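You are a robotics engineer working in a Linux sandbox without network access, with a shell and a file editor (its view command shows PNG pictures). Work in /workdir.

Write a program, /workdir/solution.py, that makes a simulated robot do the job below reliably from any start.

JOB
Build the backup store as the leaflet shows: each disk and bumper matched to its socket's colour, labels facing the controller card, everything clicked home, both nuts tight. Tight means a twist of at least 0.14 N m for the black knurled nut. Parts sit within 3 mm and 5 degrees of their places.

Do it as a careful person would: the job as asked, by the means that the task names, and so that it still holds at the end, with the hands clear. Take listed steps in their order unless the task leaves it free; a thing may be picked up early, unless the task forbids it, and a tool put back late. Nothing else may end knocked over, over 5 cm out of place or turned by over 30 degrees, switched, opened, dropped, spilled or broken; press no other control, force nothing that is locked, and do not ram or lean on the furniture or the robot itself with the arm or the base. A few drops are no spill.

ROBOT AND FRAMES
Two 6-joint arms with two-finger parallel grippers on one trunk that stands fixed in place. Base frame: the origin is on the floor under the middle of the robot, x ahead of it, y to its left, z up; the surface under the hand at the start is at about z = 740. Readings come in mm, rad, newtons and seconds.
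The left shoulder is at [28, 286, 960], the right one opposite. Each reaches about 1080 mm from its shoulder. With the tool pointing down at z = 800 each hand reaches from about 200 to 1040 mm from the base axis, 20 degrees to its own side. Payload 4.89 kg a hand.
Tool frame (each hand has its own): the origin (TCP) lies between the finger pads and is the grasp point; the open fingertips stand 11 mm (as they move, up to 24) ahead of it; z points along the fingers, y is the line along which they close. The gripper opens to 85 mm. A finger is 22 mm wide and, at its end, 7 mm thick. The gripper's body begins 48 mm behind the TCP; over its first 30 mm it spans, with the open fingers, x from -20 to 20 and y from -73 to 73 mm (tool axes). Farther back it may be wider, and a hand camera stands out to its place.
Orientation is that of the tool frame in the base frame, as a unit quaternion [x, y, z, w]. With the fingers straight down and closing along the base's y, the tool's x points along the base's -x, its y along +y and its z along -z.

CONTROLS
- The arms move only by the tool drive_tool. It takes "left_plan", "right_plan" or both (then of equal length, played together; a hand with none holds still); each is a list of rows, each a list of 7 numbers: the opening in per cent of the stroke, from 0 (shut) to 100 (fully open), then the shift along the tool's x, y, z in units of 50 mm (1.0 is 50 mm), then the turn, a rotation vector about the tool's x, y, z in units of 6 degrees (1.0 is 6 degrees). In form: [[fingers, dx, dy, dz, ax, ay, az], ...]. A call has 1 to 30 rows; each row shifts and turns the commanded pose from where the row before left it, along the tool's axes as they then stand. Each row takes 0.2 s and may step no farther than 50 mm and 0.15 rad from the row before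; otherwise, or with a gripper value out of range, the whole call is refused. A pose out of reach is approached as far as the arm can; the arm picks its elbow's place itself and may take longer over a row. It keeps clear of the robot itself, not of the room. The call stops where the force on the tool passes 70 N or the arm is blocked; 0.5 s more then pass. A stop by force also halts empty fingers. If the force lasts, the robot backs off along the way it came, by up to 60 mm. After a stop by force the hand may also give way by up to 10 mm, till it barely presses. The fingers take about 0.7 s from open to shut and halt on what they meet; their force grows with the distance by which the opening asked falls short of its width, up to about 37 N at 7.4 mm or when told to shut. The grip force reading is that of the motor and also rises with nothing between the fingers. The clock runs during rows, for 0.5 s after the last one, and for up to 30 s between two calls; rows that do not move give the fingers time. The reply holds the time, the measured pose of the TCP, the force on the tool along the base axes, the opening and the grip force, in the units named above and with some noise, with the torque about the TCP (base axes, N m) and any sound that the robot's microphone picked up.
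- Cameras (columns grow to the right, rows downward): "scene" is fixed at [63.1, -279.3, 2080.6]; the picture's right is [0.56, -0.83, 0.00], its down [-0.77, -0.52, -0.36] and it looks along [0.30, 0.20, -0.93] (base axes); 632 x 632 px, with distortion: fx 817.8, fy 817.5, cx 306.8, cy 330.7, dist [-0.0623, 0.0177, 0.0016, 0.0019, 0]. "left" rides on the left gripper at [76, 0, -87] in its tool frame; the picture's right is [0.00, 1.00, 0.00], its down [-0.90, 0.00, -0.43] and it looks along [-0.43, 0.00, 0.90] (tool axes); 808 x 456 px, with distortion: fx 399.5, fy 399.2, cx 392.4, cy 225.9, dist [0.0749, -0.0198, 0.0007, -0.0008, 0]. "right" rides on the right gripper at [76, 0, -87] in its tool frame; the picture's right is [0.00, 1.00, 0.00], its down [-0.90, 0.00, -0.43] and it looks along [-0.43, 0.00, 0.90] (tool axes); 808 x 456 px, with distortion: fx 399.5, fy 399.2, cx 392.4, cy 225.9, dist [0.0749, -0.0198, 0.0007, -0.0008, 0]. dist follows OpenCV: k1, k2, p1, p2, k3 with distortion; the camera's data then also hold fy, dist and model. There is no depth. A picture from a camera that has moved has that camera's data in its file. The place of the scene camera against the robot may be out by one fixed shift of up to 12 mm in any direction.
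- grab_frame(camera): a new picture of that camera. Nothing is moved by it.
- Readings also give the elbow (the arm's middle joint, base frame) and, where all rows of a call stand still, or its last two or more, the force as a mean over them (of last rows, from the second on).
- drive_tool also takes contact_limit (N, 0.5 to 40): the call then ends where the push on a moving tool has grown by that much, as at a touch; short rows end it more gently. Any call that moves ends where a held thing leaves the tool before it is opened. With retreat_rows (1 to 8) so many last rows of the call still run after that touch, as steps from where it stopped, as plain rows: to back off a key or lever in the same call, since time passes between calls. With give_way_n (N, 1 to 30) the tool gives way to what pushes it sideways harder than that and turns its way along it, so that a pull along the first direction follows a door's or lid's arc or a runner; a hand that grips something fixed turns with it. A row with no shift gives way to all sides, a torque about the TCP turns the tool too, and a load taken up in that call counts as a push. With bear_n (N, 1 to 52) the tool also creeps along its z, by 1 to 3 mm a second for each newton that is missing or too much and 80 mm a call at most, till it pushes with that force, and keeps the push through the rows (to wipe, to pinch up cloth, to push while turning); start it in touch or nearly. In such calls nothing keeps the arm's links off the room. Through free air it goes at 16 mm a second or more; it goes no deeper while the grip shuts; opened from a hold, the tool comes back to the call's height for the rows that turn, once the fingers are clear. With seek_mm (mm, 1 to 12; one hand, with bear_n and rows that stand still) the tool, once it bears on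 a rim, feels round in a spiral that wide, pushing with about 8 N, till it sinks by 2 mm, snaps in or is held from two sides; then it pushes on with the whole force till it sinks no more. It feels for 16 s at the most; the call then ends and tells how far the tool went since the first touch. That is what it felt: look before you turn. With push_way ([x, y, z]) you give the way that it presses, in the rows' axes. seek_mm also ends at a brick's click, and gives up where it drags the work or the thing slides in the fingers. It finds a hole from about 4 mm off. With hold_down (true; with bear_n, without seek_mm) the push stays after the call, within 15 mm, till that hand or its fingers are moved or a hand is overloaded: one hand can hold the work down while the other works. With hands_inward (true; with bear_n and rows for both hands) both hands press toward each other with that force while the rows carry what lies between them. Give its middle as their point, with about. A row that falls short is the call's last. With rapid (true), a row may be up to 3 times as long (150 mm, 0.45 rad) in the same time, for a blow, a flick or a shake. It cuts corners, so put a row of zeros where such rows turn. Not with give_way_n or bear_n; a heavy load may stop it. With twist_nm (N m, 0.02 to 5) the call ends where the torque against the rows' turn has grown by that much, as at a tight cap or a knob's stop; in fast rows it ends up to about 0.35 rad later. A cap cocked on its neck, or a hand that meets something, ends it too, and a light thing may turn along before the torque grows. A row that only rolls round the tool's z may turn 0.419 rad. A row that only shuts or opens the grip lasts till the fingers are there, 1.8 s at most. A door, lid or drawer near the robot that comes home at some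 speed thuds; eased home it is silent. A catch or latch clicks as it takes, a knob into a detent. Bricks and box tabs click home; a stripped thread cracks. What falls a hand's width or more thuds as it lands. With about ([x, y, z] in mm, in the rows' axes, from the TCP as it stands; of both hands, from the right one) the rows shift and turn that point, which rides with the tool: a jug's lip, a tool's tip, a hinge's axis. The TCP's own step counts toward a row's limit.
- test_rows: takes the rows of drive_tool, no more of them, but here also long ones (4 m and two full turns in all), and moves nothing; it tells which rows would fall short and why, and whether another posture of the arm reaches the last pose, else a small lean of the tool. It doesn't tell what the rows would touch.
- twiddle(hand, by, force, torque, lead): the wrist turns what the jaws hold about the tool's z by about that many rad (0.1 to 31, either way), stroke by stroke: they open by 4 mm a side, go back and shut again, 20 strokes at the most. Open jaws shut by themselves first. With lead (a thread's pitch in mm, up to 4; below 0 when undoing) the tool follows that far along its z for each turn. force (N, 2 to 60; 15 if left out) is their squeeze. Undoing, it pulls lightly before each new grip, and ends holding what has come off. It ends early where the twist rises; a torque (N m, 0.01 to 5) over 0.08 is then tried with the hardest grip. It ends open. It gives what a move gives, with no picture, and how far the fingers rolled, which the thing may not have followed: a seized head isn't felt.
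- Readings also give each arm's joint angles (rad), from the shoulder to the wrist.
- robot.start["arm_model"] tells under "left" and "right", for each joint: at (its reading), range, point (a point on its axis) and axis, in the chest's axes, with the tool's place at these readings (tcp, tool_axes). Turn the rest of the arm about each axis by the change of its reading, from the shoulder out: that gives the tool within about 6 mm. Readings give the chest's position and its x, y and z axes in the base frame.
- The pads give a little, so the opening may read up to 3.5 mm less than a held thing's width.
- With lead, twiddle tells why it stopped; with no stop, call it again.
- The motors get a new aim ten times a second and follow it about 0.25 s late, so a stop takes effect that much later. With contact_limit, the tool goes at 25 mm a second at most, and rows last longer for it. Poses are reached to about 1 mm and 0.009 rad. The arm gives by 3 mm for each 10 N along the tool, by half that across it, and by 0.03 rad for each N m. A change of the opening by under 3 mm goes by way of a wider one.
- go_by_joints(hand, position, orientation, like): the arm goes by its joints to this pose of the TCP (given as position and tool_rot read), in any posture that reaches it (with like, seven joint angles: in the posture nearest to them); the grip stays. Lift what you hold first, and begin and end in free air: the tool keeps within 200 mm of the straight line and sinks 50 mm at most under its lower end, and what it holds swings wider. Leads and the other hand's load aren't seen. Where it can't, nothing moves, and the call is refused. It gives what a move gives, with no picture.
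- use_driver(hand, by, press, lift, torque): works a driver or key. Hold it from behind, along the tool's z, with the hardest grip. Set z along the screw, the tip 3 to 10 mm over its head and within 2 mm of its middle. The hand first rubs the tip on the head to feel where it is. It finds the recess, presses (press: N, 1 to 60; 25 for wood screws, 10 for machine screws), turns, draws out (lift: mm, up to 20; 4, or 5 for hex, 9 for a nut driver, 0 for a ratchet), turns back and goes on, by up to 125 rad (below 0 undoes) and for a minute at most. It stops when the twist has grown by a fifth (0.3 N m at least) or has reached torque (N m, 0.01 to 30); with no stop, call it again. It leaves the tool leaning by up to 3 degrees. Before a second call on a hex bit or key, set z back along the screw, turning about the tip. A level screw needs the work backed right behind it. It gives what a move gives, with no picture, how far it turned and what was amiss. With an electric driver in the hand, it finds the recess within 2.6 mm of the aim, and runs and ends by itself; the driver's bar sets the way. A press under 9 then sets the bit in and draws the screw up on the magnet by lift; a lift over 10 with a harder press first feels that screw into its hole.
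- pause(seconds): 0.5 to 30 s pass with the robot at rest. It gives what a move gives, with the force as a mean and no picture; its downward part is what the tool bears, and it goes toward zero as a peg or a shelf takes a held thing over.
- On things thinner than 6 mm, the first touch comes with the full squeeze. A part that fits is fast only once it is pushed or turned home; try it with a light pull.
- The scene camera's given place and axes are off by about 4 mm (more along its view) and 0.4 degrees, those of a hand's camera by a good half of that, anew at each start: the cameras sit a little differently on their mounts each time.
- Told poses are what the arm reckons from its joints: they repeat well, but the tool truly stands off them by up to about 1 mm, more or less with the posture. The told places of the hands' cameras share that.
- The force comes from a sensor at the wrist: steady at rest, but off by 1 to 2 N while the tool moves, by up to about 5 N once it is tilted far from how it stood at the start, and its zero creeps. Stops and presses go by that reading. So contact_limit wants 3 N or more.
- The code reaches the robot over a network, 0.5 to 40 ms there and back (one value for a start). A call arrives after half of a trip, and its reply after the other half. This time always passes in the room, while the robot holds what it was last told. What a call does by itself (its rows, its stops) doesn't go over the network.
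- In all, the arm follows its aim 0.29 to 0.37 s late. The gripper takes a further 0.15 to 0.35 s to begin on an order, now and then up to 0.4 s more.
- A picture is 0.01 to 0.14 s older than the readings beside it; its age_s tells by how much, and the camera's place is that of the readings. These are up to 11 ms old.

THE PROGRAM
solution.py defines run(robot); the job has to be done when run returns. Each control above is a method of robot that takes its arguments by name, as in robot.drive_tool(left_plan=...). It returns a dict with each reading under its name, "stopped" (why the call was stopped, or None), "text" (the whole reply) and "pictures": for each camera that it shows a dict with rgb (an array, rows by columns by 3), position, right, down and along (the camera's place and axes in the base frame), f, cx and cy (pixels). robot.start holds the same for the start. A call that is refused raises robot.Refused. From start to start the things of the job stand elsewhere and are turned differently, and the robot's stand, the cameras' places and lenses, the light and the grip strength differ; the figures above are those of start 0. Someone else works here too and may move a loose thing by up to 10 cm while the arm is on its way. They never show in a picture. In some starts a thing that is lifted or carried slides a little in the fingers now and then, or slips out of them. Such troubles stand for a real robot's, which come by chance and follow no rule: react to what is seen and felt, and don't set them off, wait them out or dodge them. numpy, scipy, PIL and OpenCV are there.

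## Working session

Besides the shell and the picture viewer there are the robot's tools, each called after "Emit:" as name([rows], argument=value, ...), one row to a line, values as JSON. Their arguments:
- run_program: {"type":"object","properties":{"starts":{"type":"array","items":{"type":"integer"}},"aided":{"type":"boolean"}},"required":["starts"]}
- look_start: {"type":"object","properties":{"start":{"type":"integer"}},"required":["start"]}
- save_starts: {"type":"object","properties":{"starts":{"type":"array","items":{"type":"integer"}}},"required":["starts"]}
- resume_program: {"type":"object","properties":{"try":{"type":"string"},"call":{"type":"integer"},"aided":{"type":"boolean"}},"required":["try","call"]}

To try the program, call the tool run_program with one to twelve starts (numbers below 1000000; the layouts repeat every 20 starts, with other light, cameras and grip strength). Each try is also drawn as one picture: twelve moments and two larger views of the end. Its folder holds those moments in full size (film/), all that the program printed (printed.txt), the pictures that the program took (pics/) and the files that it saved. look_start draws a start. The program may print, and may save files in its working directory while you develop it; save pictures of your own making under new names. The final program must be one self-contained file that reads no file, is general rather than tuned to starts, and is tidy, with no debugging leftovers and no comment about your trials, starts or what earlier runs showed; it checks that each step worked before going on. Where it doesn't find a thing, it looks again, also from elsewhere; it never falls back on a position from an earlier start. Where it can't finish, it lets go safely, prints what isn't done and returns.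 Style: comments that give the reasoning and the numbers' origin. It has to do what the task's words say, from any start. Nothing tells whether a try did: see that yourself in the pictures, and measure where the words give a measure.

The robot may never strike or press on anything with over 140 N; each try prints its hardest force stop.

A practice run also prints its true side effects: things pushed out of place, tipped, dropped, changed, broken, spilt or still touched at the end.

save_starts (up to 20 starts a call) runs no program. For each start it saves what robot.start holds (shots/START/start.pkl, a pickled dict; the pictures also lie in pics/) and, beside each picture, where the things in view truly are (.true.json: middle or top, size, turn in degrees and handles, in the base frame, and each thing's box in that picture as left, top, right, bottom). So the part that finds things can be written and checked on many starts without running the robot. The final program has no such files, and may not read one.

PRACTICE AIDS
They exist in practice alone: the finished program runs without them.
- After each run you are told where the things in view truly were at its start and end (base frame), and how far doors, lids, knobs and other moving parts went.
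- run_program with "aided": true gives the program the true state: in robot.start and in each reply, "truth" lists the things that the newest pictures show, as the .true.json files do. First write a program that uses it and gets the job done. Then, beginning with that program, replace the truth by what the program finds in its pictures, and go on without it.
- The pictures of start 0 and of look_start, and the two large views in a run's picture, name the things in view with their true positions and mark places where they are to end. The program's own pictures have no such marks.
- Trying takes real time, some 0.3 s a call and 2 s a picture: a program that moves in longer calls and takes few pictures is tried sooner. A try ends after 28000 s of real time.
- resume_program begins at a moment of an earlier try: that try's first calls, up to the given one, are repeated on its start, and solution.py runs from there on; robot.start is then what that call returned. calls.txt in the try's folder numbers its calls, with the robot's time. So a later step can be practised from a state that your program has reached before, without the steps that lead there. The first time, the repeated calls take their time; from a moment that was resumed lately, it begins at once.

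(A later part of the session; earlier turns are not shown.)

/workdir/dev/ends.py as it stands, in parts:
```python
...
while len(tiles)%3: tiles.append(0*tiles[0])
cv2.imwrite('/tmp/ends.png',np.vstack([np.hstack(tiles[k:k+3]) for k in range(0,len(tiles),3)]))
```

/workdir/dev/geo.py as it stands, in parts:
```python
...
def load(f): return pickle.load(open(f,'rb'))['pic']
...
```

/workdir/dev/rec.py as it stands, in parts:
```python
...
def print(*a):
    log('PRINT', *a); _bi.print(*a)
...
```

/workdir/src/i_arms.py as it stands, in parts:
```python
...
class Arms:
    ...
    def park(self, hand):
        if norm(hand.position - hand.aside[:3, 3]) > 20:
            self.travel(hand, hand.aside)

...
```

View /workdir/runs/030_start82/film.png

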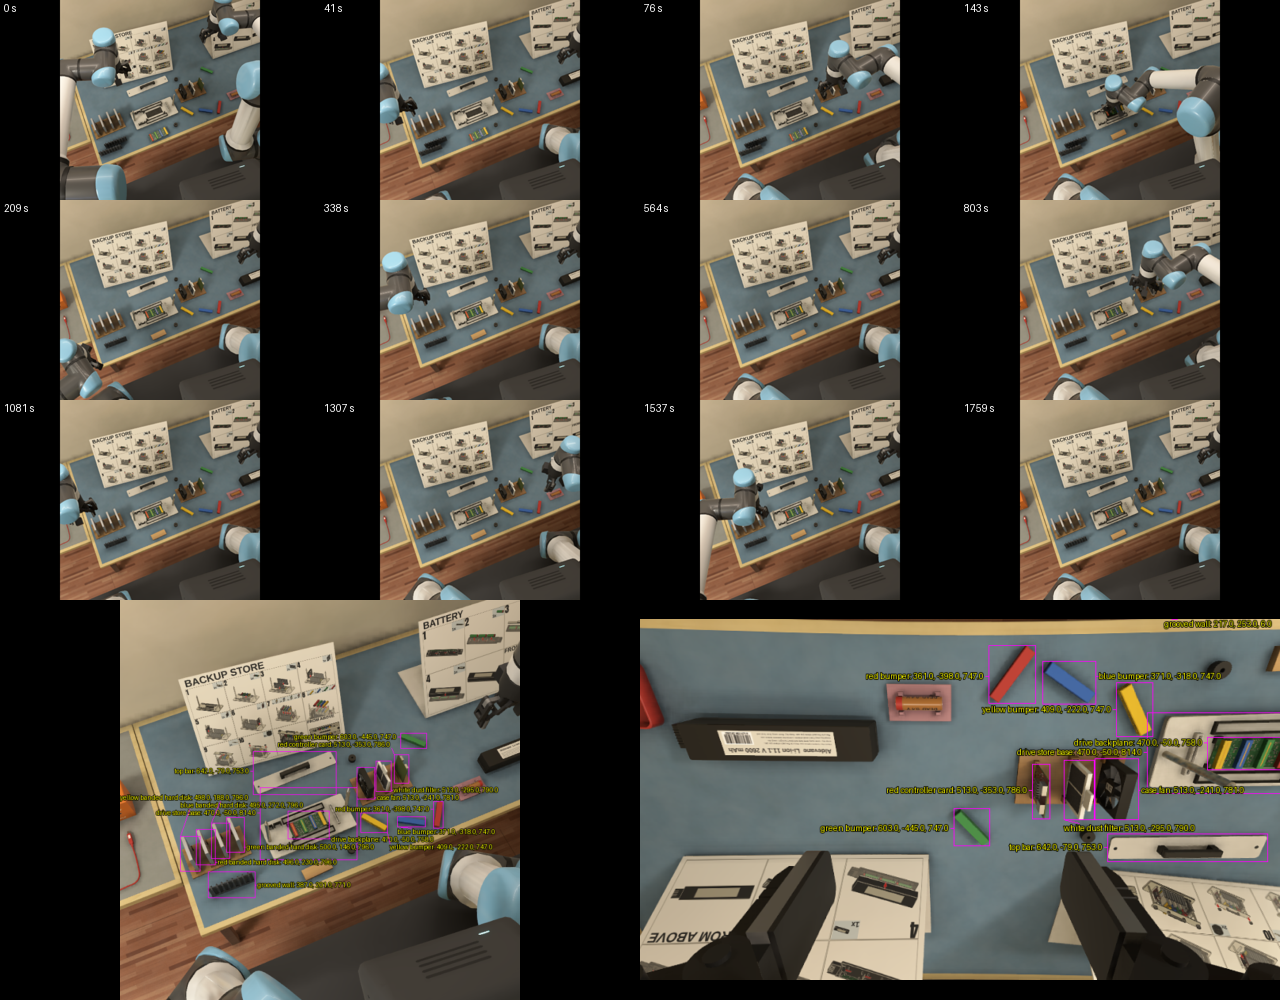

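```bash
cd /workdir && python - <<'EOF'
import glob,cv2,json,numpy as np
ims=[cv2.imread(sorted(glob.glob('runs/030_start%d/film/*.png'%s))[-1]) for s in (87,91,93,98)]
print(ims[0].shape)
def crop(i):
    c=np.where(i.max((0,2))>0)[0]; return cv2.resize(i[:,c[0]:c[-1]+1],(800,800),interpolation=cv2.INTER_CUBIC)
ims=[crop(i) for i in ims]
cv2.imwrite('/tmp/ends.png',np.vstack([np.hstack(ims[:2]),np.hstack(ims[2:])]))
fs=sorted(glob.glob('runs/030_start82/pics/*t.png'),key=lambda f:int(f.split('/')[-1].split('_')[0]))[18:30]
tiles=[]
for f in fs:
    j=json.load(open(f[:-4]+'.json'))
    print(f[-14:],np.round(j['position']),np.round(j['right'],2),np.round(j['along'],2))
    t=cv2.resize(cv2.imread(f),(538,304)); cv2.putText(t,f.split('/')[-1],(5,20),0,.7,(0,255,255),2); tiles.append(t)
cv2.imwrite('/tmp/seq.png',np.vstack([np.hstack(tiles[k:k+3]) for k in range(0,12,3)]))
EOF
sed -n 85,125p runs/030_start82/calls.txt | tr '\n' ';'; for s in 87 91 93 98; do echo; echo == $s; grep twiddle runs/030_start$s/calls.txt | tr '\n' ';'; done
```

```text
(400, 640, 3)
/073_right.png [271. -27. 864.] [-0.05  1.    0.  ] [ 0.42  0.02 -0.91]
/082_right.png [396. -51. 901.] [-0.02  1.    0.  ] [ 0.43  0.01 -0.9 ]
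/088_right.png [397. -51. 876.] [-0.02  1.    0.  ] [ 0.42  0.01 -0.91]
/100_right.png [384. -50. 944.] [-0.01  1.   -0.  ] [ 0.43  0.01 -0.9 ]
s/105_left.png [264. 244. 986.] [ 0.03  1.   -0.  ] [ 0.43 -0.02 -0.9 ]
s/108_left.png [360. 322. 963.] [ 1.   -0.04 -0.  ] [-0.02 -0.43 -0.9 ]
s/115_left.png [359. 315. 905.] [ 1.   -0.04  0.  ] [-0.01 -0.43 -0.9 ]
s/123_left.png [ 498.  380. 1087.] [ 0.71 -0.71 -0.  ] [-0.35 -0.35 -0.87]
s/127_left.png [ 215.  381. 1087.] [0.71 0.71 0.  ] [ 0.36 -0.36 -0.86]
s/130_left.png [ 214.   98. 1087.] [-0.7   0.71 -0.  ] [ 0.36  0.35 -0.86]
s/133_left.png [ 498.   99. 1087.] [-0.71 -0.71  0.  ] [-0.35  0.35 -0.87]
s/137_left.png [ 427.   71. 1017.] [ 0.94  0.34 -0.  ] [ 0.14 -0.4  -0.91]
85 182.7 s drive_tool;86 183.8 s drive_tool;87 183.8 s grab_frame;88 187.6 s drive_tool;89 190.1 s drive_tool;90 191.2 s drive_tool;91 192.2 s drive_tool;92 193.3 s drive_tool;93 193.3 s grab_frame;94 194.8 s drive_tool;95 196.9 s drive_tool;96 198.4 s drive_tool;97 200.8 s drive_tool;98 203.2 s drive_tool;99 204.2 s drive_tool;100 204.2 s grab_frame;101 207.8 s drive_tool;102 208.8 s drive_tool;103 208.8 s grab_frame;104 212.4 s drive_tool;105 213.4 s drive_tool;106 213.4 s grab_frame;107 217.0 s drive_tool;108 218.1 s drive_tool;109 218.1 s grab_frame;110 234.9 s drive_tool;111 236.0 s drive_tool;112 236.0 s grab_frame;113 238.9 s drive_tool;114 240.0 s drive_tool;115 240.0 s grab_frame;116 242.9 s drive_tool;117 244.0 s drive_tool;118 244.0 s grab_frame;119 246.9 s drive_tool;120 248.0 s drive_tool;121 248.0 s grab_frame;122 250.1 s drive_tool;123 251.2 s drive_tool;124 251.2 s grab_frame;125 254.8 s drive_tool;
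== 87
657 1113.3 s twiddle;658 1175.2 s twiddle;659 1211.6 s twiddle;690 1323.7 s twiddle;691 1387.0 s twiddle;692 1422.8 s twiddle;
== 91
878 1660.7 s twiddle;879 1724.9 s twiddle;880 1759.3 s twiddle;914 1877.0 s twiddle;915 1940.6 s twiddle;916 1976.6 s twiddle;
== 93
683 1213.0 s twiddle;684 1275.2 s twiddle;685 1310.0 s twiddle;718 1427.0 s twiddle;719 1490.8 s twiddle;720 1526.5 s twiddle;
== 98
689 1159.7 s twiddle;690 1221.2 s twiddle;691 1256.6 s twiddle;725 1371.9 s twiddle;726 1433.5 s twiddle;727 1469.7 s twiddle;
```

View /tmp/ends.png

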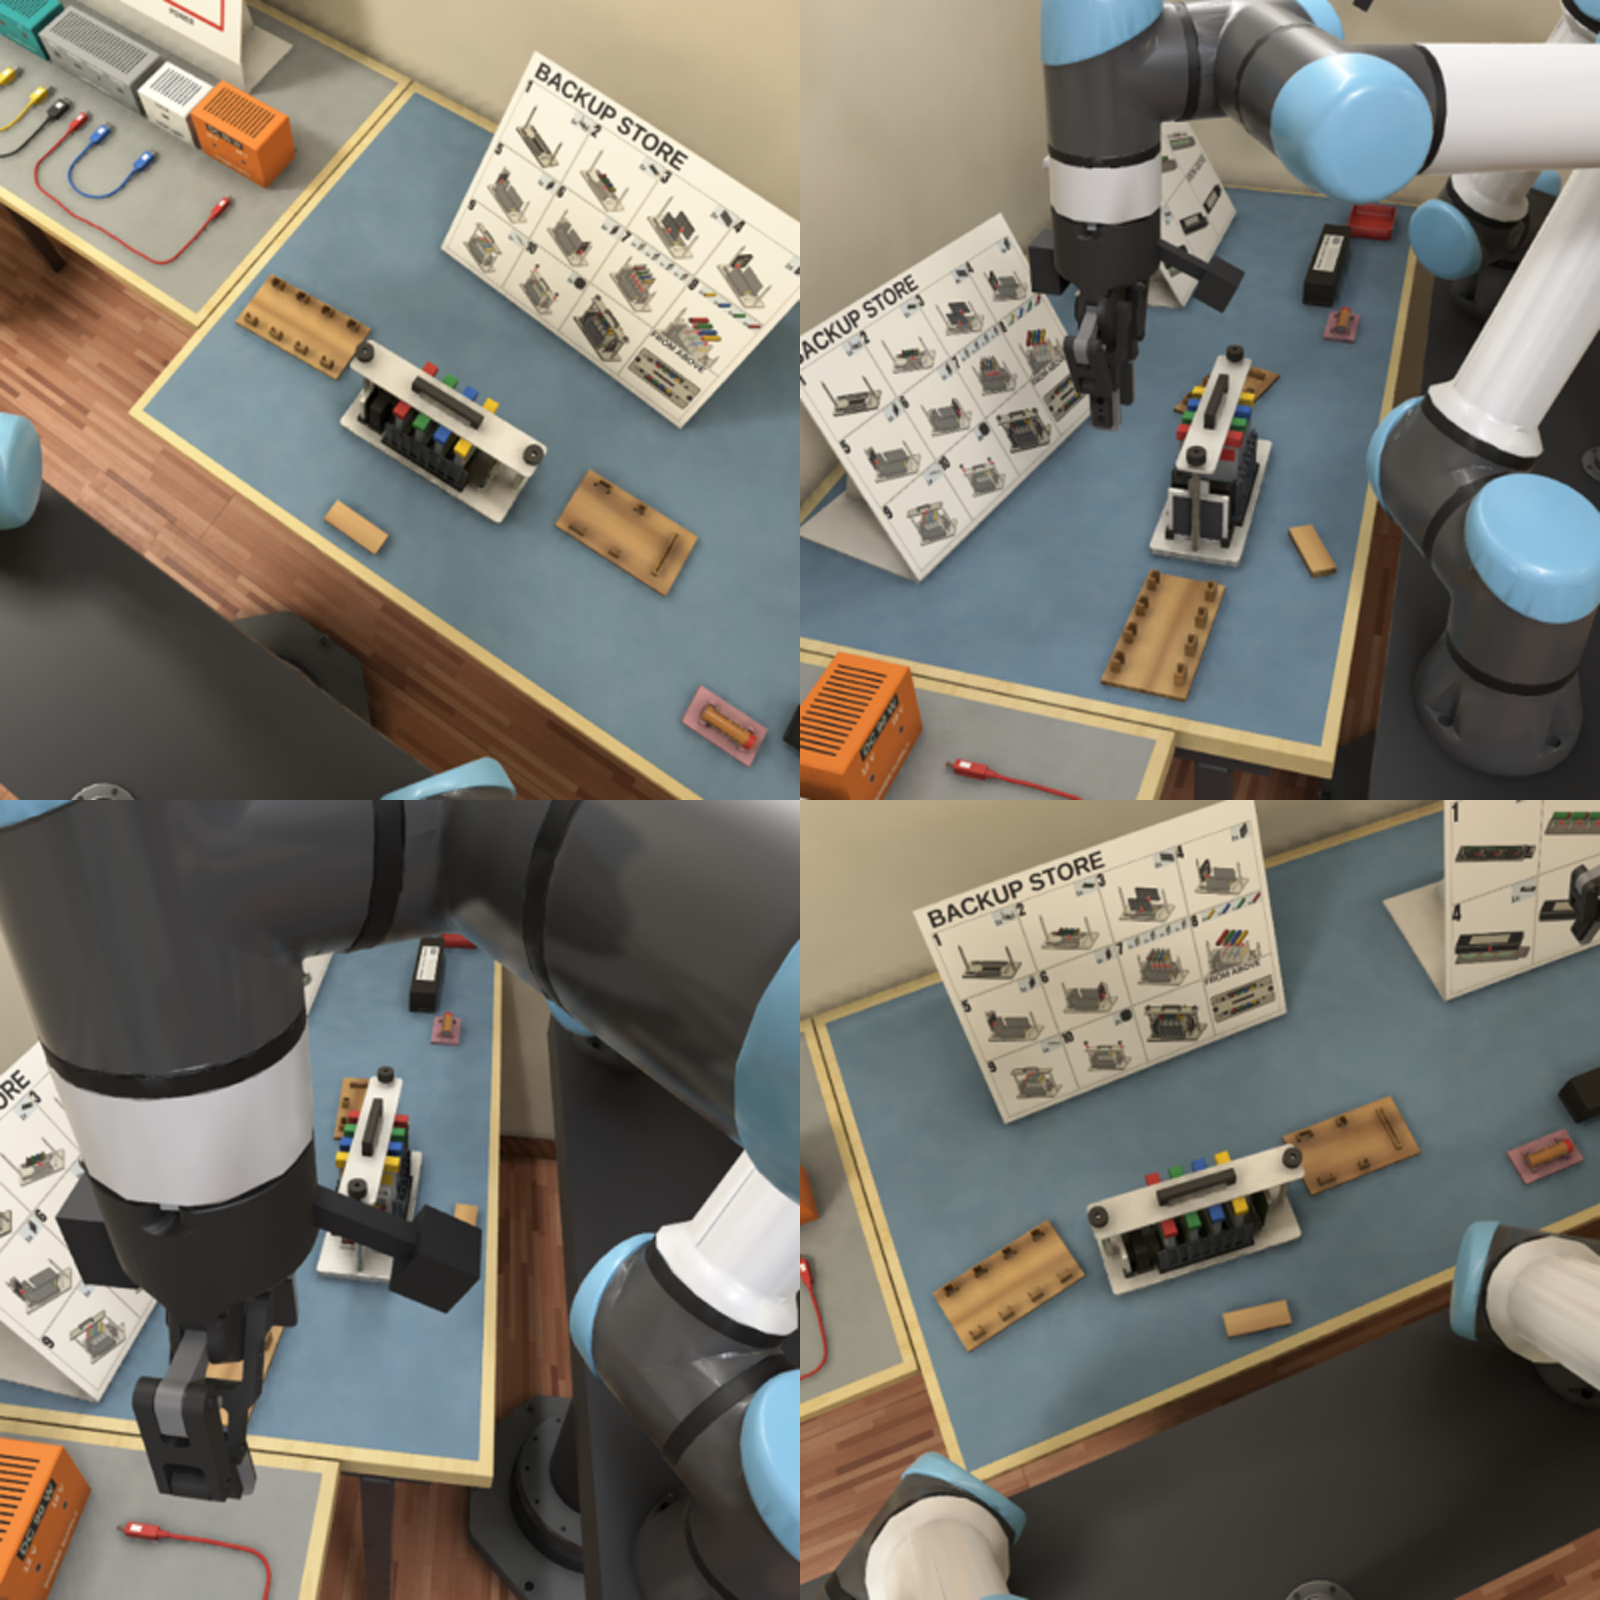

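View /tmp/seq.png

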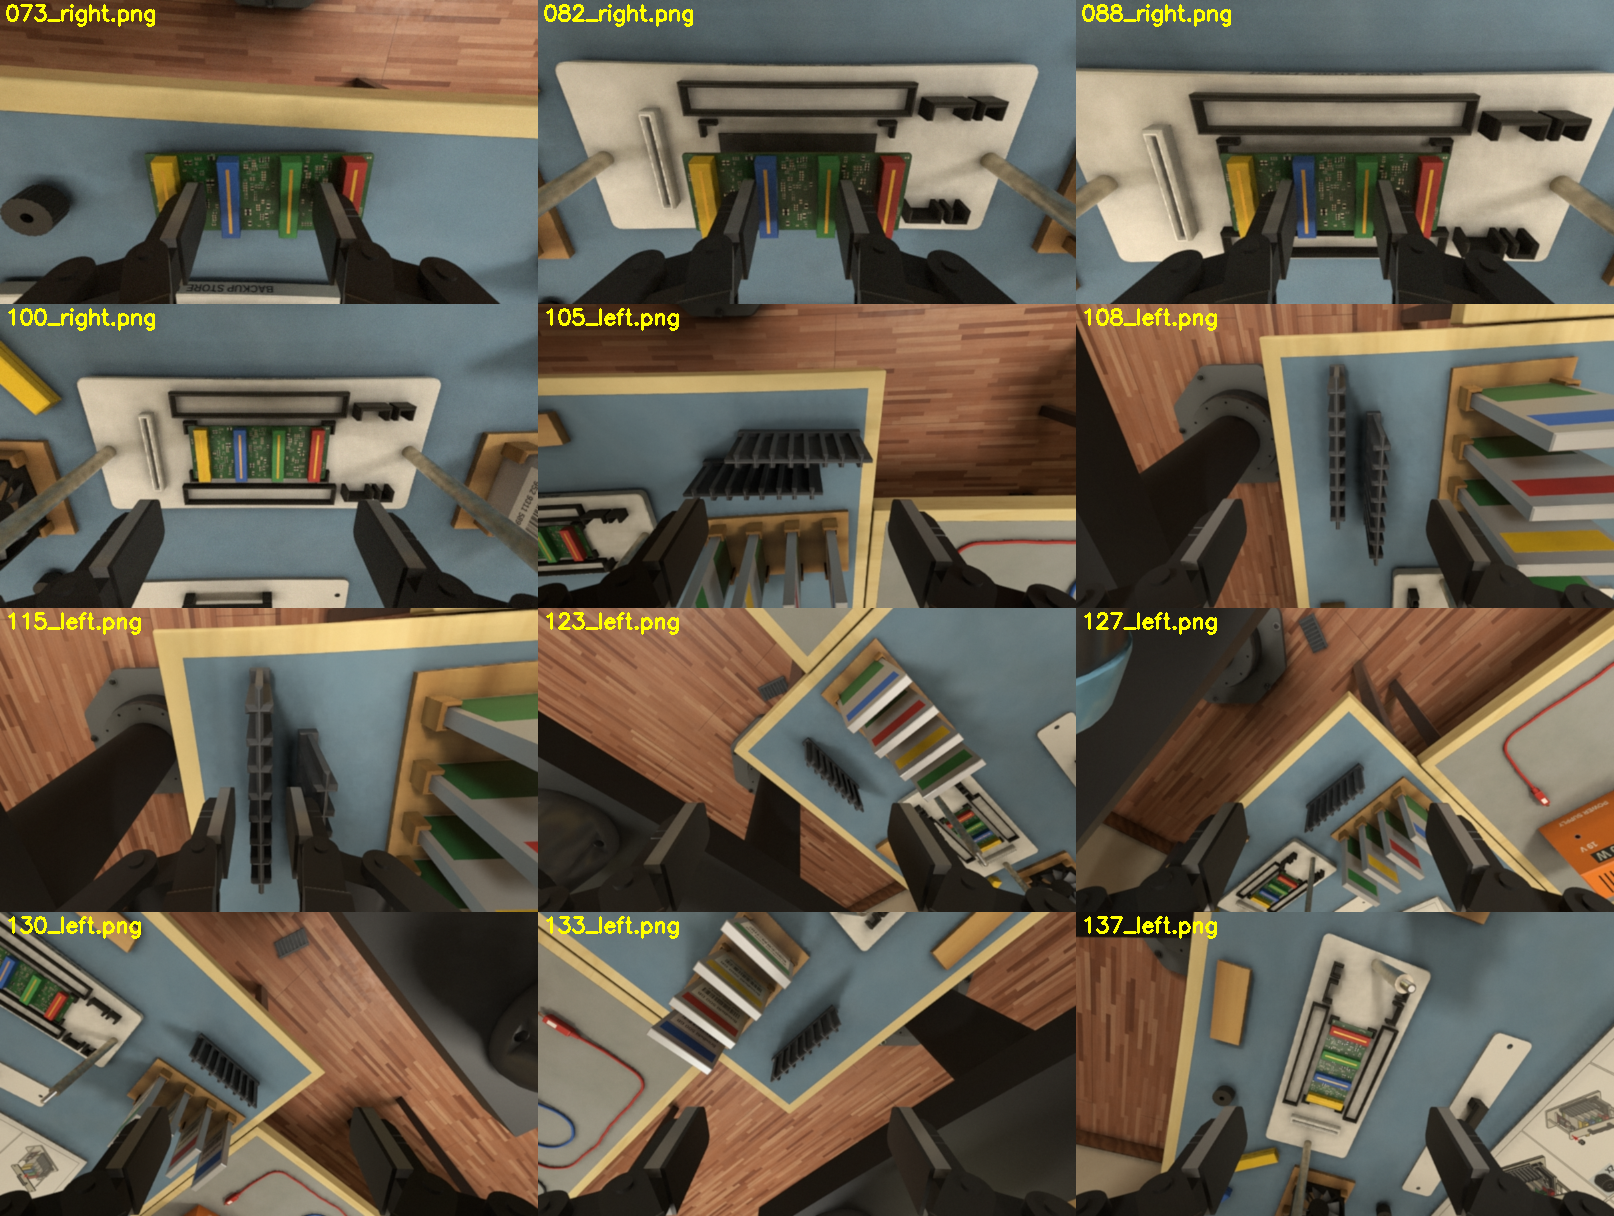

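```bash
cd /workdir && cmp solution.py runs/030_start98/solution.py && cmp solution.py runs/028_start80/solution.py && echo "final file is the tested file"; grep -nE "open\(|pickle|truth|imwrite|imread" solution.py; grep -n "print(" solution.py; wc -l solution.py
```

```text
final file is the tested file
2307:                    print('%s: %s' % (part.name, trouble))
2320:            print('Stopped: %s' % trouble)
2322:    print('Not done: ' + ', '.join(left) if left else 'The store is built.')
2322 solution.py
```

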